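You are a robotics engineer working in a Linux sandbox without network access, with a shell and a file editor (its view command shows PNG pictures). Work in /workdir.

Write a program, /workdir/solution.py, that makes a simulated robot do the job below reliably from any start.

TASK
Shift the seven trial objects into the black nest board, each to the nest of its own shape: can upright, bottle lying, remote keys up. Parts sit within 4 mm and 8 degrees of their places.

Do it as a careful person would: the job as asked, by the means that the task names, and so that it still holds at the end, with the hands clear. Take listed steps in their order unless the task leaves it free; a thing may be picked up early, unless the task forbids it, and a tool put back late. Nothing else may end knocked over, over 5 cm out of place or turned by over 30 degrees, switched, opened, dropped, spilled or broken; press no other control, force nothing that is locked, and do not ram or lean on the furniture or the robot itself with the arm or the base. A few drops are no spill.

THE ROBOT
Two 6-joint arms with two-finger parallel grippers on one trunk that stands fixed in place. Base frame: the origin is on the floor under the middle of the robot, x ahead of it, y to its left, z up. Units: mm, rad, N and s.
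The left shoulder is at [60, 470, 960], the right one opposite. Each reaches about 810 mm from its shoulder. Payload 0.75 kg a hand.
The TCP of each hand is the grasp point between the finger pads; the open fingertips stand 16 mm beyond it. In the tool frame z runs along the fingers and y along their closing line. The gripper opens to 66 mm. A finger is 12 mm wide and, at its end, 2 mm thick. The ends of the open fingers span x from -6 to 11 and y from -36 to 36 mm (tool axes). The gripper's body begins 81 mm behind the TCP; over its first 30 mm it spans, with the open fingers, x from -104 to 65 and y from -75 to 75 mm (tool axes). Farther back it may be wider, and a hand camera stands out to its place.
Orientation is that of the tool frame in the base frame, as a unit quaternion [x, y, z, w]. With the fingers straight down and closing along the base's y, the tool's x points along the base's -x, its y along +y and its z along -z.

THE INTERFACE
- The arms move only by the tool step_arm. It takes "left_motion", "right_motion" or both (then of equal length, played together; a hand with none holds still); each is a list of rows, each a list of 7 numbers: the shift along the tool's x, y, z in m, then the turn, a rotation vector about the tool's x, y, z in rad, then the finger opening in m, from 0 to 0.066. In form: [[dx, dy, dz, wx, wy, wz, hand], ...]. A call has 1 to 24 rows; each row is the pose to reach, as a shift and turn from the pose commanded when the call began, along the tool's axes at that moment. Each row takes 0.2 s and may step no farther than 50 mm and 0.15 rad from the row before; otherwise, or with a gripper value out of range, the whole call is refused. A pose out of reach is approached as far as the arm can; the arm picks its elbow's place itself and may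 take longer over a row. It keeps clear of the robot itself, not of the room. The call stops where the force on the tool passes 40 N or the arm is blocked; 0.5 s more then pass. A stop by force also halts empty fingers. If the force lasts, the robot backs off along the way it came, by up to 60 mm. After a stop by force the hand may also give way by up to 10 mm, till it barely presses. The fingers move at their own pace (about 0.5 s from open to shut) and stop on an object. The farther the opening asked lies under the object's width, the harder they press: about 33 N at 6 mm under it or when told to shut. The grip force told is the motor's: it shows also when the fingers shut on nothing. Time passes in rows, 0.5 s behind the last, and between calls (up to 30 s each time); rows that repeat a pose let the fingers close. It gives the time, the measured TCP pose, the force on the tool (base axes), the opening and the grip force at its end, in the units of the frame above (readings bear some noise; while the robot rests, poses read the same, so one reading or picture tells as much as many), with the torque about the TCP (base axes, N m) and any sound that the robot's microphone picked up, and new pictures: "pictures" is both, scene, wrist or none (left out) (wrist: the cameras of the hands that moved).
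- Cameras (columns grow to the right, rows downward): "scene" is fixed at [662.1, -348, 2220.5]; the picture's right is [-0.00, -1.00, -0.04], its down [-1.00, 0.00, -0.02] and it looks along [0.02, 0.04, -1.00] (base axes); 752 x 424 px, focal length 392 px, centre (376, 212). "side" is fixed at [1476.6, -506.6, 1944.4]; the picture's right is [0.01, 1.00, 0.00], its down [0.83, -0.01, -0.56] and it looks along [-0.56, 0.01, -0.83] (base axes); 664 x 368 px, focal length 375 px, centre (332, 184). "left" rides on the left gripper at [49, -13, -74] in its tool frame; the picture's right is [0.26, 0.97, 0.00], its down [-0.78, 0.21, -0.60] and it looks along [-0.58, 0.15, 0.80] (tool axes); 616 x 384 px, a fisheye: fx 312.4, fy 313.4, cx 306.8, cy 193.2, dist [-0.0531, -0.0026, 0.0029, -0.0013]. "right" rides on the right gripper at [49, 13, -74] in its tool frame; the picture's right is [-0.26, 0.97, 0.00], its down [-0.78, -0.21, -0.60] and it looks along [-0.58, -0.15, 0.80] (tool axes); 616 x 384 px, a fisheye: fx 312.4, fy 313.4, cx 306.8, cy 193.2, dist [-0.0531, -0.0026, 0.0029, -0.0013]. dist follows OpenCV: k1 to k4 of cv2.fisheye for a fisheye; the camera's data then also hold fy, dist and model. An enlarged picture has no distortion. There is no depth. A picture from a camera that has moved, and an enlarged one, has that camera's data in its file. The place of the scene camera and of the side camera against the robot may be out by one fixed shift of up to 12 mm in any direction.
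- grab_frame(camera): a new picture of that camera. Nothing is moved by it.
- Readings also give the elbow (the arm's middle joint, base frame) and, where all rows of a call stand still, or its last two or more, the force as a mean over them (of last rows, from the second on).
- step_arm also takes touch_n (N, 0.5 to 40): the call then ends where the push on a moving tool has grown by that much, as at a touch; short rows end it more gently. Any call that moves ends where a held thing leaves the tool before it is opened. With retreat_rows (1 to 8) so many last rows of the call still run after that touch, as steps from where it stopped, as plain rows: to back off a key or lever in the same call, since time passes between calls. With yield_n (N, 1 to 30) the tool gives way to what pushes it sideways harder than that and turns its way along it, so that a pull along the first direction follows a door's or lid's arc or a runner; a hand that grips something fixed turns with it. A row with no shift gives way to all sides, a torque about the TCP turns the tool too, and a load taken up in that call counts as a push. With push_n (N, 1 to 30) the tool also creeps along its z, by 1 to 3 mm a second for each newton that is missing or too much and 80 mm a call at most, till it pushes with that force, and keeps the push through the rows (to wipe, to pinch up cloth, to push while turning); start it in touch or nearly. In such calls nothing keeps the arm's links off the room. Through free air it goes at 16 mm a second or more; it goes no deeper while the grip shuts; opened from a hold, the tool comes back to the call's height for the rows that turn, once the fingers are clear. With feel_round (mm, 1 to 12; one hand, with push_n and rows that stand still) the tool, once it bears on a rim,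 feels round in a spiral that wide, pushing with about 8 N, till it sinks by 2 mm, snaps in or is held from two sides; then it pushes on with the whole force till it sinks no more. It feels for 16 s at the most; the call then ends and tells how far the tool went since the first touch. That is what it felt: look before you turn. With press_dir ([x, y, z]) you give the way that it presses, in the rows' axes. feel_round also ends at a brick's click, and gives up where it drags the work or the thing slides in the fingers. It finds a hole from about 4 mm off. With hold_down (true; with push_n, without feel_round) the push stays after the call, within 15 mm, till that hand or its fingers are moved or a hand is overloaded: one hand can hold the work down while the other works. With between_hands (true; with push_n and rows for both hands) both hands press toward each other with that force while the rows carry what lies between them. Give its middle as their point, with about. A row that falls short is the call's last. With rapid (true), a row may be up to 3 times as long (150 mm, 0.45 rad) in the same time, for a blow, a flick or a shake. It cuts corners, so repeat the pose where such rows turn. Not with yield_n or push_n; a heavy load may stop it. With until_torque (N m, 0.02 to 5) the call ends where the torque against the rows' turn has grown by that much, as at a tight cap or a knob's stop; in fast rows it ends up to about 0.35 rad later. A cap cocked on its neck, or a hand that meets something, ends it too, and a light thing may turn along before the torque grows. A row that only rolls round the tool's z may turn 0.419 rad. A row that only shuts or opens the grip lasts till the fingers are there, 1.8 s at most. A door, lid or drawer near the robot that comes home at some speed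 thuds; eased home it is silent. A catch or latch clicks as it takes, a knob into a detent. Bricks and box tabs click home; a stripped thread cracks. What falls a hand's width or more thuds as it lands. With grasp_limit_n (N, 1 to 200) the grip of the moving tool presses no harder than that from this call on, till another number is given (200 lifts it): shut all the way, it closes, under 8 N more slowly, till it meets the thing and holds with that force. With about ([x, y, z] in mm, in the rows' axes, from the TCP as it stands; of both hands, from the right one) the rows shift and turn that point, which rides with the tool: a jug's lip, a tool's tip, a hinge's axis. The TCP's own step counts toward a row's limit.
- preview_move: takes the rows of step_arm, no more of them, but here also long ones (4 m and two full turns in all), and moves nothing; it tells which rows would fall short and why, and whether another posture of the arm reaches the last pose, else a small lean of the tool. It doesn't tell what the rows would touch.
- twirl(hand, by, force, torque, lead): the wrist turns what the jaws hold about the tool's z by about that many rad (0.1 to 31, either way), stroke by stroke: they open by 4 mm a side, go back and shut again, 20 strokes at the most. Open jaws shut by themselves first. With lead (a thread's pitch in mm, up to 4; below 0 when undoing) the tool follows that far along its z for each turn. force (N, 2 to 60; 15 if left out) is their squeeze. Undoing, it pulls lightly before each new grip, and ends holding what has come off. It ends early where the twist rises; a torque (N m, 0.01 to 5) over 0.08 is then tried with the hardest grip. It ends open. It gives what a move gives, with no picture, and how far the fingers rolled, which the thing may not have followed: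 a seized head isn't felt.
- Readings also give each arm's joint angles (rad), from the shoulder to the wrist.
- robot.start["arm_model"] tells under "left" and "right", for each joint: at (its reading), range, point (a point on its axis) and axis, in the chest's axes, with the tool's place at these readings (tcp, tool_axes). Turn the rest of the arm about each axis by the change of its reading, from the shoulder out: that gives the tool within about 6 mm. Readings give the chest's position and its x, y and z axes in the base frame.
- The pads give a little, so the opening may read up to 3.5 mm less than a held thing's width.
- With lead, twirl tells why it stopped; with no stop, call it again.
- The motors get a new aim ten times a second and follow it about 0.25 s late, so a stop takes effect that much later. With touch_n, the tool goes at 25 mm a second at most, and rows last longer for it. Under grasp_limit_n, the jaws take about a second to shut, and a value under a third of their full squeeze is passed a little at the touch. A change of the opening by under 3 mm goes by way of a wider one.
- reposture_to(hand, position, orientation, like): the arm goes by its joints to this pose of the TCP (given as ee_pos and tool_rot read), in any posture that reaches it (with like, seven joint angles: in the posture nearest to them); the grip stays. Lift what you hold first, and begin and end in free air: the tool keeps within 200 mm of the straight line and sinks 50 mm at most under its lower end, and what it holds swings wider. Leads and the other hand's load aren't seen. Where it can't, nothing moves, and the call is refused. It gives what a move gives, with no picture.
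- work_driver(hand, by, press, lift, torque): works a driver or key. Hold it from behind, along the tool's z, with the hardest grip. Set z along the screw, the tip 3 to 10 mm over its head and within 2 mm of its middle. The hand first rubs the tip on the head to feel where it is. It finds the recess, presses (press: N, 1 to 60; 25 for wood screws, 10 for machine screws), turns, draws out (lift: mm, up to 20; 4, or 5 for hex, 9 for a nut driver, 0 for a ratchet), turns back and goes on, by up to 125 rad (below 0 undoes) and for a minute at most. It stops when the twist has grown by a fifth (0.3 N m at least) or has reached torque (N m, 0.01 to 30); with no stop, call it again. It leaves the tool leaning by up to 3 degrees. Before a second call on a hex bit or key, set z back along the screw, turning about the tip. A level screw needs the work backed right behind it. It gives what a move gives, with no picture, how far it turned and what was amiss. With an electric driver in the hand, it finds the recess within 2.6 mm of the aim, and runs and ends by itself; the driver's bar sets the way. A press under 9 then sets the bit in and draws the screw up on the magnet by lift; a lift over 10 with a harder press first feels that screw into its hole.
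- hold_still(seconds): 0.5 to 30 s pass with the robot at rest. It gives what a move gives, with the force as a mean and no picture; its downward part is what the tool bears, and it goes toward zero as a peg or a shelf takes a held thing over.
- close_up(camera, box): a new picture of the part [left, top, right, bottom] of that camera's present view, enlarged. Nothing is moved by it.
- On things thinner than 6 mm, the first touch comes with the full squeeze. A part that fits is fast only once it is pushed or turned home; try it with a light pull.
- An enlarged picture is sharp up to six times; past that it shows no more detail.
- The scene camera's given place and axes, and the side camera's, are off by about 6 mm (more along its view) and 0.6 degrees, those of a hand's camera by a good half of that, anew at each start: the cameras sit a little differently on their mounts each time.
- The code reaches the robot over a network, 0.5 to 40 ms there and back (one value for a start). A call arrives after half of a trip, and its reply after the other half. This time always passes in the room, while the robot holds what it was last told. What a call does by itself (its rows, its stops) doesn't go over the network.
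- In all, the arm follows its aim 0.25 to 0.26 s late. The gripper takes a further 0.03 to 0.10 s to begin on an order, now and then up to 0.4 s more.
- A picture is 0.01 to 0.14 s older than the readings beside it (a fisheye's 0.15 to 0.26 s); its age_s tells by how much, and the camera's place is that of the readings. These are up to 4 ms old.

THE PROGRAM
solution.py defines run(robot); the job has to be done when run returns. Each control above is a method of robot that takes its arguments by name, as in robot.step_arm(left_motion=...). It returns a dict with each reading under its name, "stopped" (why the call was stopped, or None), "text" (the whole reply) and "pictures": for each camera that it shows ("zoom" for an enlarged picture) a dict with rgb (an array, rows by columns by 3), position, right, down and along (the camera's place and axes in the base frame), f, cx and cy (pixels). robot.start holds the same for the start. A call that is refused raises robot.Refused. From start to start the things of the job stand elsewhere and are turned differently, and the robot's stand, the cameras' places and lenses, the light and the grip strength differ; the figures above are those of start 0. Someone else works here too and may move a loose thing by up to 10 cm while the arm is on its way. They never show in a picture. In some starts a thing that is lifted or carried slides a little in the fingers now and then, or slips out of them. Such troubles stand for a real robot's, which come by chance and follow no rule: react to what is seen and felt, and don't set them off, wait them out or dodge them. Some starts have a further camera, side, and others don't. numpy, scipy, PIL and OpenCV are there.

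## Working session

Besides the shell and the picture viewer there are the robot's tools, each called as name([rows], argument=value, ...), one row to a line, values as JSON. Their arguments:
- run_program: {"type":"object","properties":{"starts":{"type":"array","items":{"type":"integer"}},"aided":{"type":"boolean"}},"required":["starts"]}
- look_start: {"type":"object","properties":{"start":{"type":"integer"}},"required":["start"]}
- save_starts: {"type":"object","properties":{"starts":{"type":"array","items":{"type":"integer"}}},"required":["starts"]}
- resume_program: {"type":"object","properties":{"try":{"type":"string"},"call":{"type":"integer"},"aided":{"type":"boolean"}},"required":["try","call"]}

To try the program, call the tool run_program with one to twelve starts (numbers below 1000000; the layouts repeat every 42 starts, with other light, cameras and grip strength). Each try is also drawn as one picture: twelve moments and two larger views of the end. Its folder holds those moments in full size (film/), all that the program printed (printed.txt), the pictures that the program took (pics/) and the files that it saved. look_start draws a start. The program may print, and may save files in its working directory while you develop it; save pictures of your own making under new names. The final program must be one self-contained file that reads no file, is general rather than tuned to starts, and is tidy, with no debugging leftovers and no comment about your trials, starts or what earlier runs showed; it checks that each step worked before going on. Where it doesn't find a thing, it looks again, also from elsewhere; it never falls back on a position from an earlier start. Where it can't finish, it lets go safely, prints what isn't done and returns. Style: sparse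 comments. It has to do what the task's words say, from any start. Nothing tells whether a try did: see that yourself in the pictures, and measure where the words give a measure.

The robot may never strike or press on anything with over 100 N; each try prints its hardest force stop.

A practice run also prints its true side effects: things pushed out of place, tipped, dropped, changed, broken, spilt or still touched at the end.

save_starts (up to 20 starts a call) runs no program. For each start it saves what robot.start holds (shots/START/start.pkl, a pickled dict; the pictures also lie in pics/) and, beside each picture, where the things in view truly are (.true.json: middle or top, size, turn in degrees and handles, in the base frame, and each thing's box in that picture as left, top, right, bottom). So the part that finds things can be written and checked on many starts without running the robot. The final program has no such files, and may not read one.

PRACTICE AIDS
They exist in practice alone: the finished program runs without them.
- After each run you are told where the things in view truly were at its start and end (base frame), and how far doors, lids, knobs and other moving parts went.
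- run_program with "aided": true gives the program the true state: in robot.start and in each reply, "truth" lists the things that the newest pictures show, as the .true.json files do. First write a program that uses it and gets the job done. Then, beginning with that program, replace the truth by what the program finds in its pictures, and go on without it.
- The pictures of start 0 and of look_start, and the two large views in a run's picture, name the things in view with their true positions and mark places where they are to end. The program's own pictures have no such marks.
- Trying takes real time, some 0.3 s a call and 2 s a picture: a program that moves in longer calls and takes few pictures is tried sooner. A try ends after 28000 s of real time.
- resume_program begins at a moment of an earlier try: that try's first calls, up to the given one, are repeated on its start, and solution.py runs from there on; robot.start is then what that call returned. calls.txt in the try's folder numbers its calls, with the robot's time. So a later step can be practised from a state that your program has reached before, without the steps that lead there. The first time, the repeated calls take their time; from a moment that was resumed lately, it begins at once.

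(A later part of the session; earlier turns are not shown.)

```bash
cd /workdir && cat src/d_arm.py src/e_find.py
```

```text
from c_shapes import *
# ---------------------------------------------------------------- arms

UPPER, BEND, FORE, HAND, STRETCH = 305.85, 0.196, 300.0, 199.8, 598.0
MOUNTS = {'left': frame([48.6, -13, -74.5], spin([-0.5435, -0.4187, 1.2644])),
          'right': frame([48.5, 12.8, -74.5], spin([-0.448, -0.5827, 1.7594]))}
WRIST_BOX = [100, 0, 516, 260]
OPEN = 66.0
TIP, PAD = np.array([4.2, 0, 16]), np.array([4.2, 0, 9])
# Each joint rests within a dead band round its command: the band's middle and half width.
SAG = np.array([0, 23, 4, 0, 1, 0]) / 1000
SLACK = np.array([3.2, 20, 5, 2.7, 4.5, 4]) / 1000
STILL = np.array([1, 2.5, 2.5, 2, 2, 2.5]) / 1000
ARM_DOUBT = spread(0.02, 0.012, 0.015, 0.05, 0.05, 0.06, 15, 15, 3, 1.5, 1.5, 1.5, 0.003, 0.003, 0.003)
# Cuts through a finger: z, then its span in x and, from the gripping face outward, in y.
FINGER = np.array([(16, -0.8, 9.2, -0.1, 1.7), (-24, -14.7, 17.2, 3.7, 19.2), (-45, -27, 27, 4, 27), (-70, -29, 29, 4, 27)])


def finger_corners(opening, side, cuts=FINGER):
    return np.array([(x, side * (opening / 2 + y), cut[0]) for cut in cuts for x in cut[1:3] for y in cut[3:]])


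class Fingertips:
    solid = None

    def __init__(self, opening):
        self.opening = opening

    def samples(self, view, pose):
        rims = np.vstack([view.outline(finger_corners(self.opening, side, FINGER[:2]), DARK, 4) for side in (1, -1)])
        return rims[rims[:, 2] > -14]


class Stopped(Exception):
    """A motion ended early."""


class Arm:
    """An arm, moved in true poses: it learns how they differ from its readings and leads its joints' friction."""

    def __init__(self, robot, name):
        self.robot, self.name = robot, name
        self.side = 1 if name == 'left' else -1
        self.shoulder = np.array([60, 470 * self.side, 960.0])
        self.mount = MOUNTS[name]
        # Offsets of the six joints, of the shoulder's place, and of the tool on the wrist.
        self.error, self.doubt = np.zeros(15), ARM_DOUBT
        self.read(robot.start)
        self.aim, self.sag, self.way = self.q, SAG, np.zeros(6)
        self.opening, self.seen_at = OPEN, self.tool
        self.synced = self.calibrated = self.parked = False
        self.brightest, self.looks = 0, 0

    def read(self, reply):
        self.q = np.delete(reply[self.name + '_joint angles'], 2)
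        self.width = reply[self.name + '_width']

    def forward(self, q):
        base = rot_z(-self.side * q[0])
        fore = base @ rot_y(q[1] + q[2])
        wrist = self.shoulder + UPPER * (base @ rot_y(q[1] + BEND))[:, 2] + FORE * fore[:, 2]
        rot = fore @ rot_z(-self.side * q[3]) @ rot_y(q[4]) @ rot_z(-self.side * q[5])
        return frame(wrist + HAND * rot[:, 2], rot)

    def backward(self, poses):
        """Joint angles for one pose or many, drawn in where out of reach, and the wrist's distance."""
        x, y, z = np.moveaxis(poses[..., :3, 3] - HAND * poses[..., :3, 2] - self.shoulder, -1, 0)
        yaw, far = np.arctan2(y, x), np.sqrt(x * x + y * y + z * z)
        d = np.clip(far, 100, STRETCH)
        slope = np.arccos(np.clip(z / d, -1, 1))
        upper = slope - np.arccos((UPPER ** 2 + d * d - FORE ** 2) / (2 * UPPER * d)) - BEND
        pitch = slope + np.arccos((FORE ** 2 + d * d - UPPER ** 2) / (2 * FORE * d))
        along = np.stack([np.cos(yaw) * np.sin(pitch), np.sin(yaw) * np.sin(pitch), np.cos(pitch)], -1)
        aside = np.stack([-np.sin(yaw), np.cos(yaw), 0 * yaw], -1)
        m = np.stack([np.cross(aside, along), aside, along], -2) @ poses[..., :3, :3]
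        roll, twist = np.arctan2(m[..., 1, 2], m[..., 0, 2]), np.arctan2(m[..., 2, 1], -m[..., 2, 0])
        bend = np.arccos(np.clip(m[..., 2, 2], -1, 1))
        return np.stack([-self.side * yaw, upper, pitch - upper, -self.side * roll, bend, -self.side * twist], -1), far

    def tool_at(self, q, error=None):
        error = self.error if error is None else error
        return shifted(self.forward(q + error[:6]), error[6:9]) @ frame(error[9:12], spin(error[12:]))

    def joints_for(self, poses):
        poses = frame(-self.error[6:9]) @ poses @ inverse(frame(self.error[9:12], spin(self.error[12:])))
        q, far = self.backward(poses)
        return q - self.error[:6], far

    @property
    def tool(self):
        return self.tool_at(self.q)

    @property
    def located(self):
        return self.doubt[4, 4] < 0.02 ** 2

    # -- seeing

    def screens(self):
        return [(Solid(finger_corners(self.width, side)), inverse(self.mount)) for side in (1, -1)]

    def snap(self):
        """A picture whose pose is given in the tool's frame."""
        picture = self.robot.close_up(camera=self.name, box=WRIST_BOX)['pictures']['zoom']
        view = View(picture, self.mount, self.screens())
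        if not self.calibrated and self.width > OPEN - 1:
            self.find_mount(view)
        return view

    def placed(self, view, screens=()):
        """The same picture with its pose in the base frame."""
        return view.moved(self.tool @ self.mount, self.screens() + list(screens))

    def find_mount(self, view):
        """Places the camera on the hand by the open fingertips, which stand out in the brightest of its pictures."""
        view = view.moved(MOUNTS[self.name], ())
        view.rgb = self.brightest = np.maximum(self.brightest, view.rgb)
        tips = Item(Fingertips(self.width), frame())
        fit(view, [tips], (36, 28, 20, 14, 9, 6, 4, 3), spread(3.5, 2.5, 3.5, 0.005, 0.005, 0.005))
        self.looks += 1
        self.calibrated = self.looks > 1 and tips.match > max(0.6, 1 - 0.04 * self.looks)
        if self.calibrated:
            self.mount = view.pose
        note('mount', self.name, tips.seen, tips.match, twist_to(MOUNTS[self.name], view.pose) * [1, 1, 1, 1 / DEG, 1 / DEG, 1 / DEG])

    def slopes(self):
        here = self.tool @ self.mount
        return np.column_stack([twist_to(here, self.tool_at(self.q, self.error + step) @ self.mount)
                                for step in np.eye(15) * 1e-4]) / 1e-4

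    def camera_doubt(self):
        moved = twist_to(self.seen_at, self.tool)
        drift = 1 + min(norm(moved[:3]) + 100 * norm(moved[3:]), 300) / 75
        self.doubt = self.doubt + spread(*[0] * 6, 0.3, 0.3, 0.3, 0, 0, 0, 0.0008, 0.0008, 0.0008) * drift ** 2
        self.seen_at = self.tool
        slopes = self.slopes()
        return slopes @ self.doubt @ slopes.T

    def learn(self, camera, left):
        """Takes in where a picture shows the camera to be, and the covariance left in that."""
        prior = self.error
        for _ in range(3):
            slopes = self.slopes()
            expected = slopes @ self.doubt @ slopes.T
            gain = self.doubt @ slopes.T @ np.linalg.inv(expected)
            self.error = prior + gain @ (twist_to(self.tool @ self.mount, camera) + slopes @ (self.error - prior))
        self.doubt = self.doubt - gain @ (expected - left) @ gain.T
        self.seen_at = self.tool

    # -- moving

    def play(self, aims):
        steps = []
        for a, b in zip([self.aim] + aims, aims):
            move = twist_to(self.forward(a), self.forward(b))
            count = int(max(norm(move[:3]) / 42, norm(move[3:]) / 0.13)) + 1
            steps += list(np.linspace(a, b, count + 1)[1:])
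        for first in range(0, len(steps), 24):
            back = inverse(self.forward(self.aim))
            rows = [back @ self.forward(q) for q in steps[first:first + 24]]
            rows = [np.r_[row[:3, 3] / 1000, turn_of(row[:3, :3]), self.opening / 1000].tolist() for row in rows]
            reply = self.robot.step_arm(**{self.name + '_motion': rows})
            self.read(reply)
            self.aim = steps[first + len(rows) - 1]
            self.synced = self.synced and 'out of reach' not in reply['text']
            if reply['stopped']:
                self.aim, self.way, self.synced = self.q, np.zeros(6), False
                raise Stopped(reply['stopped'])

    def follow(self, path):
        """Goes through joint angles, first taking up the slack of each joint that turns back."""
        self.parked = False
        aims, at, aim = [], self.q, self.aim
        if abs(path[-1] - at).max() > 0.4:
            self.sag = SAG
        for q in path:
            moving = abs(q - at) > STILL
            way = np.where(moving, np.sign(q - at), self.way)
            lead = way * SLACK - self.sag
            if (way != self.way).any():
                aims.append(np.where(way != self.way, at + lead - 0.15 * way * SLACK, aim))
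            at, self.way = np.where(moving, q, at), way
            aim = np.where(moving, at + lead, aim)
            aims.append(aim)
        self.play(aims + [aim] * 2)
        self.synced = self.synced and abs(self.q - at).max() < 0.045
        self.sag = self.sag + np.clip(0.45 * moving * (self.q - at), -2 * SLACK, 2 * SLACK)

    def move(self, pose, step=20.0):
        """Goes straight to a pose near by."""
        start = self.tool
        twist = twist_to(start, pose)
        count = int(max(norm(twist[:3]) / step, norm(twist[3:]) / 0.1)) + 1
        self.follow([self.joints_for(twisted(start, twist * k / count))[0] for k in range(1, count + 1)])

    def sweep(self, q):
        """Goes to far joint angles, all joints moving evenly."""
        far = norm(self.forward(q)[:3, 3] - self.forward(self.q)[:3, 3])
        self.follow(list(np.linspace(self.q, q, int(max(far / 25, abs(q - self.q).max() / 0.1)) + 2)[1:]))

    def rise(self, height):
        self.move(shifted(self.tool, height * Z), 12)

    def clear(self):
        """Rises above all that is on the table."""
        if self.tool[2, 3] < TABLE + 170:
            self.move(shifted(self.tool, (TABLE + 180 - self.tool[2, 3]) * Z))

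    def set_opening(self, opening):
        self.opening = min(opening, OPEN)
        self.play([self.aim] * 3)

    def posture(self, q):
        """Goes by the joints through free air, after which the commanded pose is known exactly."""
        pose = self.forward(q)
        try:
            reply = self.robot.reposture_to(hand=self.name, position=pose[:3, 3].tolist(), like=np.insert(q, 2, 0).tolist(),
                                            orientation=Rotation.from_matrix(pose[:3, :3]).as_quat().tolist())
        except self.robot.Refused:
            self.sweep(q)
            return
        self.read(reply)
        self.aim, self.sag, self.way = q, SAG, np.zeros(6)
        self.synced = not reply['stopped']
        if reply['stopped']:
            self.aim = self.q
            raise Stopped(reply['stopped'])

    def park(self):
        if not self.parked:
            self.clear()
            self.posture(self.backward(frame([270, 590 * self.side, 1010], rot_y(np.pi)))[0])
            self.parked = True
            if not self.looks:
                self.snap()
from d_arm import *
# ---------------------------------------------------------------- finding things

NEST_MARKS = [(pose[:3, 3], colour) for _, pose, colour in BOARD.nests.values() if colour != BRIGHT]
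BARE_BOARD = np.array([(x, y, BOARD_TOP) for x in (5, 80) for y in range(-130, 131, 52)])
# Where the things may be, in the board's frame: beside the board, and on or round it.
AREAS = [np.array([(x0, y0), (x1, y0), (x1, y1), (x0, y1)], float)
         for x0, x1, y0, y1 in ((-150, 260, 125, 455), (-150, 140, -230, 180))]
# Height of the lowest point, tilts tried and handicap: on the table, and in or on something.
LIES = [(TABLE, (0,), 0.0), (TABLE + 8, (0, 0.4), 0.08)]
GRIPPED_DOUBT = spread(1.8, 1.2, 1.8, 1.5 * DEG, 2 * DEG, 1.5 * DEG)
SWUNG_DOUBT = spread(4, 1.2, 4, 3 * DEG, 7 * DEG, 3 * DEG)
SEATED_DOUBT = spread(1.2, 1.2, 0.7, DEG, DEG, 1.8 * DEG)


def flat_doubt(mm, degrees):
    return spread(mm, mm, 0.2, 0.003, 0.003, degrees * DEG)


def loose_doubt(mm, degrees):
    return spread(mm, mm, mm, degrees * DEG, degrees * DEG, degrees * DEG)


def heading(v):
    return np.arctan2(v[1], v[0])


def reaches_for(view, point, *mm):
    return [max(2.4, r * view.f / norm(point - view.eye)) for r in mm]


def nest_of(shape, board):
    return board @ BOARD.nests[shape.name][1] @ shape.resting(0 * Z, np.eye(3))


def find_board(view, camera_doubt):
    """The board, by pairs of its coloured nests; the view's pose is corrected on it."""
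    blobs = {}
    for _, colour in NEST_MARKS:
        points, areas = view.blobs(colour, TABLE + 10)
        blobs[colour] = points[(areas > 120) & (areas < 5000)][:25]
    guesses = []
    for (a, first), (b, second) in itertools.combinations(NEST_MARKS, 2):
        for p, q in itertools.product(blobs[first], blobs[second]):
            if norm(a - b) > 100 and abs(norm(p - q) / norm(a - b) - 1) < 0.12:
                rot = rot_z(heading(q - p) - heading(b - a))
                guesses.append(frame([*((p + q - rot @ (a + b)) / 2)[:2], TABLE], rot))

    def likeness(pose):
        dark = view.tint(place(pose, BARE_BOARD), DARK) > 0.6
        return sum(view.tint(place(pose, [point]), colour)[0] for point, colour in NEST_MARKS) + 3 * dark.mean()

    for pose in sorted(guesses, key=likeness, reverse=True)[:4]:
        board, view.pose = Item(BOARD, pose, flat_doubt(20, 6)), view.prior
        left = fit(view, [board], reaches_for(view, pose[:3, 3], 14, 10, 6, 4, 3, 2, 1.5), camera_doubt)
        if board.match > 0.5 and board.seen > 100:
            return board.pose, left
    view.pose = view.prior
    return None, None


def agreement(view, item, others, reach):
    samples = visible(view, item, others)
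    if len(samples) < 12:
        return 0.0
    offset, found = view.edges(samples, reach)
    return (found * np.exp(-(offset / reach) ** 2)).mean()


class Patch:
    """A coarse grid over part of a view that tells, for each cell, of edges in eight directions and of a colour."""

    HALF, SHIFT = 66, 18

    def __init__(self, view, point, colour):
        self.view, self.middle = view, view.project(point)
        self.pitch = max(1.0, 1.5 * view.f / ((point - view.eye) @ view.pose[:3, 2]))
        steps = np.arange(-3 * self.HALF - 1, 3 * self.HALF + 2) * self.pitch / 3
        rgb = view.read(self.middle + np.stack(np.meshgrid(steps, steps), -1))
        rgb = cv2.resize(rgb, (2 * self.HALF + 1,) * 2, interpolation=cv2.INTER_AREA)
        down, right = np.gradient(rgb / 0.05, axis=(0, 1)) / (norm(rgb)[..., None] + 0.15)
        total = np.hypot(norm(down), norm(right)) + 1e-6
        maps = [norm(right * np.cos(a) + down * np.sin(a)) for a in np.arange(8) * np.pi / 8]
        maps = [cv2.dilate(np.minimum(m, 1) * (m / total) ** 6, np.ones((3, 3))) for m in maps]
        maps = [np.pad(cv2.GaussianBlur(m, (0, 0), 0.8), self.SHIFT) for m in maps + [tints(rgb)[..., colour]]]
        self.windows = np.lib.stride_tricks.sliding_window_view(np.float32(maps), (2 * self.SHIFT + 1,) * 2, (1, 2))

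    def mean(self, layers, points):
        x, y = np.clip((self.view.project(points) - self.middle) / self.pitch + self.HALF + 0.5, 0, 2 * self.HALF).astype(int).T
        return self.windows[layers, y, x].mean(0)

    def slide(self, shape, pose, others):
        """How well a shape can be made to suit the patch by a level shift, and its pose then."""
        samples = visible(self.view, Item(shape, pose), others)
        if len(samples) < 15:
            return 0.0, pose
        samples = samples[::len(samples) // 100 + 1]
        directions = np.round(np.arctan2(samples[:, 4], samples[:, 3]) * 8 / np.pi).astype(int) % 8
        score = self.mean(directions, samples[:, :3]) + 0.3 * shape.solidly * self.mean(8, place(pose, shape.core))
        shift = (np.array(np.unravel_index(score.argmax(), score.shape)[::-1]) - self.SHIFT) * self.pitch
        return score.max(), frame(self.view.ground(self.view.project(pose[None, :3, 3]) + shift, pose[2, 3])[0], pose[:3, :3])


def appraise(view, item, others, *mm):
    """Fits a shape and gives it a merit: the share of its edges that the picture bears out, less if its colour is wrong."""
    fit(view, [item], reaches_for(view, item.pose[:3, 3], *mm), others=others)
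    core = place(item.pose, item.shape.core)
    core = core[in_sight(view, core, item, [other for other in others if other.shape is not BOARD])]
    colour = view.tint(core, item.shape.colour).mean() if item.shape.solidly and len(core) else 1
    item.merit = item.match * min(1, 0.3 + 1.3 * colour) * min(1, item.seen / 25)
    return item


def fit_round(view, shape, pixel, floor, tilts, others):
    """The best fits of a shape whose colour shows at a pixel and whose lowest point is at about a given height."""
    patch, guesses = Patch(view, view.ground(pixel, floor + 25)[0], shape.colour), []
    for rot in np.vstack([shape.attitudes(tilt) for tilt in tilts]):
        pose = shape.resting(floor * Z, rot)
        mark = place(pose, shape.core.mean(0))
        guesses.append(patch.slide(shape, shifted(pose, view.ground(pixel, mark[2])[0] - mark), others))
    guesses.sort(key=lambda guess: -guess[0])
    doubt = flat_doubt(8, 12) if floor == TABLE else loose_doubt(6, 12)
    return [appraise(view, Item(shape, pose, doubt), others, 5, 4, 3, 2, 1.3, 0.9) for _, pose in guesses[:4 * len(tilts)]]


def has_room(item, board, others):
    points = place(item.pose, np.vstack([item.shape.corners * k for k in (1, 0.6, 0.2)]))
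    inside = [-other.shape.solid.gap(other.pose, points).min() for other in others]
    return max([BOARD.sunk(place(inverse(board), points)), *inside]) < 4


def find_shape(view, shape, board, others, askew=True):
    """The best fit of a shape in its nest or round the patches of its colour, on the table or else askew, or None."""
    points, areas = view.blobs(shape.colour, place(shape.resting(TABLE * Z, np.eye(3)), shape.core.mean(0))[2])
    inside = np.min([beyond(area, place(inverse(board), points)[:, :2]) for area in AREAS], 0) < 0
    likely = inside & (areas > 25) & (areas < shape.area)
    pixels = [view.project(point[None]) for point in points[likely][np.argsort(-areas[likely])[:6]]]
    nests = {name: (place(board, pose[:3, 3]), agreement(view, Item(Board([name]), board), others[1:], 3))
             for name, (_, pose, colour) in BOARD.nests.items() if colour == shape.colour or name == shape.name}
    best, bar = None, shape.fair
    seated = appraise(view, Item(shape, nest_of(shape, board), SEATED_DOUBT), others, 3, 2, 1.3, 0.9)
    if seated.merit > max(bar, nests[shape.name][1] + 0.1):
        best, bar = seated, seated.merit
    for (floor, tilts, handicap), pixel in itertools.product(LIES[:1 + askew], pixels):
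        empty = max([looks for nest, looks in nests.values() if norm(view.ground(pixel, nest[2] + 5) - nest) < 16], default=0)
        if max(bar + handicap, empty) < shape.fair + 0.2:
            for item in fit_round(view, shape, pixel, floor, tilts, others):
                score = item.merit - handicap - 0.07 * (shape.uprightness(item.pose).max() < 0.7)
                if score > bar and item.merit > empty and has_room(item, board, others[1:]):
                    best, bar = item, score
    return best


def fit_held(view, held, usual, down, others=()):
    """Where a held shape sits in the tool's frame: as before, unless a slid or swung pose suits clearly better."""
    def moved(slide, swing, doubt):
        pose = frame(PAD + slide * down, rot_y(swing * DEG)) @ frame(-PAD) @ held.prior
        return Item(held.shape, pose, doubt + np.pad(9 * np.outer(down, down), (0, 3)))

    def fitted(item, reach):
        fit(view, [item], np.geomspace(reach, 3, 6), others=others)
        return item

    def score(item):
        change = twist_to(held.prior, item.pose)
        handicap = min(0.2, 0.03 + 0.012 * norm(change[:3]) + 0.8 * norm(change[3:])) * (item is not held)
        return item.match * min(1, 1.5 * item.seen / max(held.seen, 1)) - handicap

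    fit(view, [held], (4, 3), others=others)
    found = [held]
    if held.match < usual - 0.05:
        for first, reach in ((-4, 8), (-6, 18)):
            found += [fitted(moved(slide, 0, GRIPPED_DOUBT), reach) for slide in range(first, 25, 4)]
    if max(item.match for item in found) < usual - 0.12:
        swung = [moved(slide, side * swing, SWUNG_DOUBT)
                 for slide in range(0, 21, 4) for side in (1, -1) for swing in (5, 13, 22, 32, 45)]
        found += [fitted(item, 18) for item in sorted(swung, key=lambda item: -agreement(view, item, others, 12))[:8]]
    return max(found, key=score)


def aim_roughly(view, marks):
    """Turns the view's camera till the coloured marks fall on their colours."""
    sweep = np.arange(-10, 10.1, 1.0) * DEG
    turns = Rotation.from_rotvec(list(itertools.product(sweep, sweep, sweep[::4]))).as_matrix()
    layers = cv2.GaussianBlur(view.layers[..., :4], (0, 0), 4), cv2.GaussianBlur(view.layers[..., 4:], (0, 0), 4)
    layers, scores = np.dstack(layers), np.zeros(len(turns))
    for point, colour in marks:
        local = (point - view.eye) @ view.pose[:3, :3] @ turns
        flat = view.middle + view.f * local[:, :2] / np.maximum(local[:, 2:], 1)
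        inside = view.shows(flat)
        scores[inside] += layers[flat[inside, 1].astype(int), flat[inside, 0].astype(int), colour]
    view.pose = view.pose @ frame(rot=turns[(scores - 2 * (3 - np.trace(turns, axis1=1, axis2=2))).argmax()])
```

```bash
cd /workdir && cat src/f_plan.py src/g_table.py
```

```text
from e_find import *
# ---------------------------------------------------------------- planning

TILTS = np.arange(-48, 49, 6) * DEG
SKEWS = np.array([-12, -6, 0, 6, 12]) * DEG
PLAY = 5.0
RELAY_COST = 3.0


def box(x0, x1, y0, y1, top):
    return np.array([(x, y, top) for x in (x0, x1) for y in (y0, y1)], float)


def grid(xs, ys, z, step):
    xs, ys = (np.linspace(a, b, int((b - a) / step) + 2) for a, b in (xs, ys))
    return np.array([(x, y, z) for x in xs for y in ys])


def hand_points():
    """Points over the hand's underside, and for each the side to which it moves as the fingers open."""
    cuts = np.column_stack([np.interp(np.r_[-16:25:5, 32:70:9], -FINGER[:, 0], column) for column in FINGER.T])
    finger = np.array([(x, y, z) for z, x0, x1, _, y in cuts for x in np.linspace(x0, x1, 3 if z > -20 else 5)] +
                      [(x, y, z) for z, x0, x1, y, _ in cuts for x in (x0, x1)])
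    body = np.vstack([grid((-38, 38), (-75, 75), -81, 16), grid((-104, -45), (-30, 30), -81, 16),
                      grid((40, 65), (-28, 28), -60, 16)])
    sides = np.r_[np.ones(len(finger)), -np.ones(len(finger)), np.zeros(len(body))]
    return np.vstack([finger, finger * [1, -1, 1], body]), sides


HAND_POINTS, HAND_SIDES = hand_points()
PAD_POINTS = np.array([(PAD[0] + x, 0, z) for x in (-5, 0, 5) for z in (2, PAD[2], TIP[2])])
# Room kept free: round the robot's own mounting, and, in the board's frame, for what stands behind the board.
MOUNTING = [box(100, 195, -700, 700, 862)]
BEHIND_BOARD = [box(123, 500, -330, 135, 32), box(140, 500, -330, 118, 82), box(218, 500, 110, 400, 50)]
SPARE_TABLE = grid((-85, 165), (195, 375), 0, 25)
TABLE_EDGES = np.array([(-120, -400), (500, -400), (500, 405), (-120, 405)], float)


class Relief:
    """The heights of all that stands on the table, widened by a tight, an easy and a wide margin."""

    CORNER, CELL = np.array([100.0, -700.0]), 1.5

    def __init__(self, bodies):
        heights = np.full((900, 560), TABLE, np.float32)
        for corners in sorted(bodies, key=lambda c: c[:, 2].max()):
            hull = cv2.convexHull(((corners[:, :2] - self.CORNER) / self.CELL * 16).astype(np.int32))
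            cv2.fillConvexPoly(heights, hull, float(corners[:, 2].max()), shift=4)
        self.tight, self.easy = (cv2.dilate(heights, cv2.getStructuringElement(cv2.MORPH_ELLIPSE, (n, n))) for n in (3, 11))
        self.wide = cv2.dilate(heights, np.ones((25, 25)))

    def under(self, heights, points):
        cells = np.clip((points[..., :2] - self.CORNER) / self.CELL + 0.5, 0, [559, 899]).astype(int)
        return heights[cells[..., 1], cells[..., 0]] - points[..., 2]

    def sunk(self, heights, poses, openings):
        """How deep the hand would be in something at each pose."""
        points = HAND_POINTS @ poses[:, :3, :3].transpose(0, 2, 1) + poses[:, None, :3, 3]
        points += (HAND_SIDES * np.reshape(openings, (-1, 1)) / 2)[..., None] * poses[:, None, :3, 1]
        return (self.under(heights, points) + 0.07 * norm(HAND_POINTS - TIP)).max(1) - 1


def grips_of(shape, pose, skews=(0,)):
    """Tool poses in the shape's frame that grip it as it lies, with the widths gripped and their costs.

    The tool tilts about the closing axis; a skew leans that axis too, which gains reach.
    """
    heights = place(pose, shape.corners)[:, 2]
    found = []
    for axis, middle, cost in shape.holds:
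        way = pose[:3, :3] @ axis
        if abs(way[2]) > 0.45:
            continue
        for y, tilt, depth, skew in itertools.product((way, -way), TILTS, shape.depths, skews):
            x = np.cross(Z, y) / norm(np.cross(Z, y))
            rot = spin(skew * x) @ np.column_stack([x, y, np.cross(x, y)]) @ rot_y(tilt)
            floor = heights.min() + 6.5 + abs(skew) * (np.ptp(shape.corners @ axis) / 2 + PLAY)
            tip = max(floor, heights.max() - depth) + 5 * abs(np.sin(tilt))
            grip = inverse(pose) @ frame(np.r_[(place(pose, middle) - rot @ PAD)[:2], tip - rot[2] @ TIP], rot)
            extra = 0.7 * (depth < shape.depths[0]) + 14 * abs(skew) + 8 * way[2] ** 2
            found.append((grip, shape.solid.span(place(grip, PAD_POINTS), grip[:3, 1]), cost + extra))
    return [np.array(column) for column in zip(*found)] or [np.zeros((0, 4, 4)), np.zeros(0), np.zeros(0)]


def off_the_board(tools, board):
    """How much higher a tool must stay over a nest so that its fingertips clear the board."""
    tips = tools[..., 2, 3] + tools[..., 2, :3] @ TIP - 5 * abs(tools[..., 2, 0]) - 18 * abs(tools[..., 2, 1])
    return np.maximum(0, board[2, 3] + BOARD_TOP + 1.5 - tips)


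def effort(arm, relief, tools, widths):
    """The cost of each tool pose for an arm; infinite where it is out of reach or not clear."""
    q, far = arm.joints_for(frame(20 * Z) @ tools)
    lean = np.arccos(np.clip(-tools[:, 2, 2], -1, 1))
    cost = (lean / (32 * DEG)) ** 2 * np.where(tools[:, 2, 0] < 0, 1.3, 1) + (np.maximum(far - 555, 0) / 35) ** 2
    cost += 0.03 * q[:, 5] ** 2
    fine = (q[:, 1] < 1.13) & (q[:, 4] > 0.4) & (q[:, 4] < 2.05) & (abs(q[:, 5]) < 2.8)
    cost[~fine | (far > 591) | (far < 200) | (lean > 56 * DEG)] = np.inf
    for heights, penalty in ((relief.tight, np.inf), (relief.easy, 1.0)):
        some = np.flatnonzero(np.isfinite(cost))
        for part in np.array_split(some, len(some) // 2000 + 1):
            cost[part[relief.sunk(heights, tools[part], widths[part] + 2 * PLAY) > 0]] += penalty
    return cost


class Plan:
    """One carry: the arm, its grip in the thing's frame, and the pose at which the thing is put down."""

    def __init__(self, cost=np.inf, arm=None, grip=None, width=0.0, goal=None, to_nest=False):
        self.cost, self.arm, self.grip, self.width, self.goal, self.to_nest = cost, arm, grip, width, goal, to_nest


class Planner:
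    """Plans the way of one shape to its nest, straight or by way of a free spot where it is gripped anew."""

    def __init__(self, shape, pose, arms, board, relief):
        self.shape, self.pose, self.arms, self.board, self.relief = shape, pose, arms, board, relief
        self.nest = nest_of(shape, board)
        level = shape.uprightness(pose)
        self.turns = shape.turns[level > level.max() - 0.5]

    def offers(self, skews):
        grips, widths, costs = grips_of(self.shape, self.pose, skews)
        return [(arm, grips, widths, costs + effort(arm, self.relief, self.pose @ grips, widths)) for arm in self.arms]

    def nesting(self, arm, grips, widths):
        tools = self.nest @ grips
        lift = off_the_board(tools, self.board)
        tools[:, 2, 3] += lift
        return effort(arm, self.relief, tools, widths) + np.where(lift > 6.5, np.inf, 0.1 * lift)

    def cheapest(self, arm, spots, grips, widths, costs):
        """For each spot, the cost and index of the best of a few grips of each lean."""
        lean = np.round(grips[:, 2, 0] * 10)
        order = [k for k in np.argsort(costs) if np.isfinite(costs[k])]
        few = np.array([k for level in set(lean) for k in [k for k in order if lean[k] == level][:2]], int)
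        if not len(few):
            return np.full(len(spots), np.inf), np.zeros(len(spots), int)
        tools = (spots[:, None] @ grips[few]).reshape(-1, 4, 4)
        total = effort(arm, self.relief, tools, np.tile(widths[few], len(spots))).reshape(len(spots), -1) + costs[few]
        return total.min(1), few[total.argmin(1)]

    def spots(self):
        """Upright poses on free table, each with the cost of going on from there to the nest."""
        spots = np.array([self.board @ self.shape.resting(point, rot_z(a * DEG))
                          for point in SPARE_TABLE for a in range(0, 360, 24)])
        foot = grid((-60, 60), (-27, 27), 0, 7)
        foot = foot[self.shape.solid.gap(frame(), foot) < 4]
        feet = foot @ spots[:, :3, :3].transpose(0, 2, 1) + spots[:, None, :3, 3]
        feet[..., 2] = TABLE + 1
        inside = beyond(TABLE_EDGES, place(inverse(self.board), feet)[..., :2]).max(1) < -10
        spots = spots[inside & (self.relief.under(self.relief.easy, feet).max(1) < 0)]
        grips, widths, costs = grips_of(self.shape, self.nest)
        onward = [self.cheapest(arm, spots, grips, widths, costs + self.nesting(arm, grips, widths))[0] for arm in self.arms]
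        return spots, np.min(onward, 0)

    def best(self, offers, detour=RELAY_COST, within=np.inf):
        """The best plan from grips on offer; plans by way of a spot are sought only if they may cost less than within."""
        plan, legs = Plan(), []
        for arm, grips, widths, costs in offers:
            pairs = [(k, turn) for k in np.flatnonzero(np.isfinite(costs)) for turn in self.turns]
            if pairs:
                index, turns = (np.array(column) for column in zip(*pairs))
                upright = turns @ grips[index]
                costs = np.where(upright[:, 2, 2] < -0.55, costs[index], np.inf)
                legs.append((arm, grips[index], turns, upright, widths[index], costs))
        for arm, grips, turns, upright, widths, costs in legs:
            total = costs + self.nesting(arm, upright, widths)
            k = total.argmin()
            if total[k] < plan.cost:
                plan = Plan(total[k], arm, grips[k], widths[k], self.nest @ turns[k], True)
        if legs and min(plan.cost, within) > detour + min(leg[-1].min() for leg in legs):
            spots, onward = self.spots()
            spots, onward = spots[np.isfinite(onward)], onward[np.isfinite(onward)]
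            for arm, grips, turns, upright, widths, costs in legs if len(spots) else ():
                total, which = self.cheapest(arm, spots, upright, widths, costs)
                total += onward + detour
                n, k = total.argmin(), which[total.argmin()]
                if total[n] < plan.cost:
                    plan = Plan(total[n], arm, grips[k], widths[k], spots[n] @ turns[k])
        return plan
from f_plan import *
# ---------------------------------------------------------------- what is where

REACHED = np.array([(x, y, TABLE) for x in (190, 720) for y in (-500, 330)])
STRAY = 125.0
FIXED_DOUBT = spread(8, 8, 10, 0.012, 0.012, 0.012)


class Setback(Exception):
    """Something is not as expected; the table has to be looked over again."""


class Thing:
    """A trial object: its pose if known, where it was last, and how often it has given trouble."""

    def __init__(self, shape):
        self.shape, self.name = shape, shape.name
        self.pose = self.doubt = self.last = None
        self.seated, self.refuted, self.tries = False, False, 0

    def lose(self, refuted=False):
        """Forgets the pose; refuted means that a close look has shown it not to be there."""
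        self.last = self.last if self.pose is None else self.pose[:3, 3]
        self.pose, self.seated, self.refuted = None, False, refuted


class Table:
    """Keeps track of the board and the things by the fixed cameras and those on the hands."""

    def __init__(self, robot):
        self.robot = robot
        self.arms = [Arm(robot, 'left'), Arm(robot, 'right')]
        self.things = [Thing(shape) for shape in SHAPES]
        self.board, self.cameras, self.finds = None, {}, 0
        self.arm, self.load, self.held = self.arms[1], None, None

    def standing(self, but=None):
        return [t for t in self.things if t.pose is not None and t is not self.load and t is not but]

    def relief(self, but=None):
        fixed = [place(self.board, body) for body in BEHIND_BOARD + [BOARD.corners]]
        return Relief(MOUNTING + fixed + [place(t.pose, t.shape.corners) for t in self.standing(but)])

    def scenery(self, but=None):
        return [Item(BOARD, self.board)] + [Item(t.shape, t.pose, t.doubt) for t in self.standing(but)]

    def sits(self, shape, pose):
        """Whether a pose is that of the shape in its nest."""
        nest = nest_of(shape, self.board)
        turn = min(norm(twist_to(nest @ turn, pose)[3:]) for turn in shape.turns)
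        turn = angle(pose[:3, 2], Z) if shape.name == 'can' else turn
        note('sits', shape.name, pose[:3, 3] - nest[:3, 3], turn / DEG)
        return norm(nest[:3, 3] - pose[:3, 3]) < 3.2 and turn < 6 * DEG

    def use(self, arm):
        """Parks the other arm, or both."""
        for other in sorted(self.arms, key=lambda other: other is not self.arm):
            if other is not arm:
                other.park()
        self.arm = arm or self.arm

    def search(self, view, things, askew=False):
        """Looks for things in a view, first where they were; returns those that it does not show."""
        missing = []
        for thing in things:
            shape, others = thing.shape, self.scenery(thing)
            before, bar = 0.0, 0.0
            if thing.pose is not None:
                old = appraise(view, Item(shape, thing.pose, thing.doubt + flat_doubt(1.5, 1.5)), others, 4, 3, 2, 1)
                before, bar = old.merit, max(old.match + 0.15, shape.fair + 0.12 * (old.seen < 25 or thing.seated))
            new = find_shape(view, shape, self.board, others, askew) if before < shape.fair and bar < 1 else None
            if new and new.merit > bar and (thing.pose is None or norm((new.pose - thing.pose)[:3, 3]) < STRAY):
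                thing.pose, thing.seated = new.pose, new.doubt is SEATED_DOUBT
                thing.doubt = new.doubt if thing.seated else flat_doubt(2, 3) if new.doubt[2, 2] < 1 else loose_doubt(3, 5)
                self.finds += 1
                note('found', thing.name, new.merit, before, place(inverse(self.board), new.pose[:3, 3]), new.pose[2, :3], new.doubt[2, 2] ** 0.5)
            elif before < 0.77 * shape.fair:
                missing.append(thing)
        return missing

    # -- fixed cameras

    def fixed_view(self, camera, area):
        picture = self.robot.start['pictures'][camera]
        whole = View(picture, self.cameras.get(camera, camera_pose(picture)))
        flat = np.clip(whole.project(np.r_[area, area + 60 * Z]), 0, whole.size)
        low, high = flat.min(0), flat.max(0)
        if (high - low).min() < 20:
            low, high = (0, 0), whole.size
        zoom = self.robot.close_up(camera=camera, box=[int(v) for v in (*low, *high)])
        return View(zoom['pictures']['zoom'], whole.pose)

    def scan(self, things, areas, askew=False):
        """Looks for things with the fixed cameras; returns those that they do not show."""
        for camera in [name for name in ('scene', 'side') if name in self.robot.start['pictures']]:
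            if camera not in self.cameras:
                view = self.fixed_view(camera, REACHED)
                board, _ = find_board(view, FIXED_DOUBT)
                if board is not None:
                    self.board = board if self.board is None else self.board
                    self.cameras[camera] = self.board @ inverse(board) @ view.pose
                    note('board', camera, board[:3, 3], heading(board[:3, 0]) / DEG)
            for area in areas:
                if things and camera in self.cameras:
                    things = self.search(self.fixed_view(camera, place(self.board, at_height(area, 0))), things, askew)
        return things

    def glance(self):
        """Notes things that have been moved, as far as the arms leave them in sight."""
        things = [thing for thing in self.standing() if not thing.seated]
        if things and 'scene' in self.cameras:
            self.search(self.fixed_view('scene', place(self.board, at_height(AREAS[0], 0))), things)

    # -- hand cameras

    def locate(self, view, roughly=False):
        """Fits the board and the things to a hand's picture and corrects the arm and the things by it.

        Returns the picture placed in the base frame, and whether enough in it was recognised.
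        """
        arm, things = self.arm, self.standing()
        doubt = arm.camera_doubt()
        view = arm.placed(view, [(self.load.shape.solid, inverse(arm.mount) @ self.held.pose)] if self.load else [])
        best, most = None, 150 if roughly else 30
        for widely in (False, True)[roughly:]:
            trial, items = view.moved(view.pose, view.screens), self.scenery()
            if roughly:
                marks = [(place(self.board, point), colour) for point, colour in NEST_MARKS]
                aim_roughly(trial, marks + [(t.pose[:3, 3], t.shape.colour) for t in things if t.name != 'remote'])
            if widely:
                doubt = doubt + spread(2.5, 2.5, 2.5, 0.01, 0.01, 0.01)
                fit(trial, [Item(item.shape, item.pose) for item in items], (36, 28, 20, 14), doubt)
            fit(trial, items, (14, 10, 6), doubt)
            good = [item for item in items if item.seen > 15 and item.match > item.shape.fair - 0.05 + 0.1 * widely]
            support = sum(item.seen * item.match for item in good)
            if support > most and (roughly or not widely or items[0] in good):
                best, most = (trial, items, good, doubt), 1.08 * support
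                if items[0].match > 0.88 or items[0].seen < 40:
                    break
        if best is None:
            note('not located', arm.name, *['%d/%.2f' % (item.seen, item.match) for item in items if item.seen])
            return view, False
        view, items, good, doubt = best
        left = fit(view, good, (5, 4, 3), doubt, [item for item in items if item not in good])
        note('located', arm.name, view is trial and widely, twist_to(arm.tool, view.pose @ inverse(arm.mount)) * [1, 1, 1, 1 / DEG, 1 / DEG, 1 / DEG], *['%s %d/%.2f' % (getattr(m.shape, 'name', 'board')[:3], m.seen, m.match) for m in items if m.seen > 15])
        arm.learn(view.pose, left)
        for thing, item in zip(things, items[1:]):
            if item in good:
                thing.pose, thing.doubt = item.pose, (item.error + item.doubt) / 2 + flat_doubt(0.3, 0.3) / 4
        return view, True

    def overview(self, point, arm=None):
        """A hand's picture of a point of the table from high up, or None; on first use this calibrates the arm."""
        self.use(arm or min(self.arms, key=lambda arm: norm(point - arm.shoulder)))
        arm = self.arm
        way = (point - arm.shoulder) * [1, 1, 0]
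        pose = frame(np.r_[(point - 45 * way / norm(way))[:2], TABLE + 190], rot_z(heading(way)) @ rot_y(np.pi - 8 * DEG))
        arm.clear()
        arm.opening = OPEN
        arm.sweep(arm.joints_for(pose)[0])
        view = arm.snap()
        if self.board is None:
            self.board, _ = find_board(arm.placed(view), arm.camera_doubt())
        for roughly in (False, True)[not arm.located:] if self.board is not None else ():
            placed, known = self.locate(view, roughly)
            if known:
                return placed
        return None

    def survey(self):
        """Finds the board and all things, with the fixed cameras and then, if need be, from the hands."""
        self.use(None)
        missing = [thing for thing in self.scan(self.things, AREAS[:1]) if not thing.seated]
        missing += [thing for thing in self.standing() if thing.refuted and norm(thing.pose[:3, 3] - thing.last) < 8]
        for thing in missing:
            thing.lose()
        points = [np.array([x, y, TABLE]) for x, y in ((380, -200), (400, 120), (440, -60), (500, 170), (330, -330))]
        for point in [thing.last for thing in missing if thing.last is not None][:2] + points:
            view = self.overview(point) if missing else None
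            missing = self.search(view, missing, True) if view else missing
        if missing:
            self.use(None)
            missing = self.scan(missing, AREAS, True)
        note('missing', [thing.name for thing in missing])

    def prepare(self, arm):
        """Makes an arm ready for close work."""
        self.use(arm)
        for x, y in ((0, 170), (-20, 100), (20, 230), (-40, 30)):
            if not (arm.calibrated and arm.located):
                view = self.overview(place(self.board, [x, y + 30 * arm.side, 0]), arm)
                if view:
                    self.search(view, self.standing())
        if not (arm.calibrated and arm.located):
            raise Setback('the hand camera does not recognise the table')
        if not arm.synced:
            arm.clear()
            arm.posture(arm.q)

    def sight(self, thing):
        """Takes a hand's picture and tells whether it shows a thing; the others in it are checked as well."""
        view, _ = self.locate(self.arm.snap())
        shown = not self.search(view, [thing], True)
        self.search(view, [other for other in self.standing(thing) if not other.seated])
        if shown:
            thing.seated = self.sits(thing.shape, thing.pose)
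        elif len(visible(view, Item(thing.shape, thing.pose), self.scenery(thing))) > 25:
            thing.tries += 1
            thing.lose(refuted=True)
            raise Setback('the %s is not where it was' % thing.name)
        return shown

    def review(self):
        """Looks over the filled board from a hand; tells whether all things are in their nests."""
        unseen = self.standing()
        for x, y in ((0, -70), (0, 70), (-40, -130), (40, 130)):
            view = self.overview(place(self.board, [x, y, 0]), self.arms[1]) if unseen or x == 0 else None
            if view:
                missing = self.search(view, self.standing(), True)
                unseen = [thing for thing in unseen if thing in missing]
        for thing in unseen:
            thing.lose(refuted=True)
        for thing in self.standing():
            thing.seated = self.sits(thing.shape, thing.pose)
        return all(thing.seated for thing in self.things)

    def forget(self):
        """Starts afresh with all that has been measured."""
        self.board, self.cameras = None, {}
        for thing in self.things:
            thing.lose()
        for arm in self.arms:
            arm.error, arm.doubt, arm.calibrated = np.zeros(15), ARM_DOUBT, False
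```

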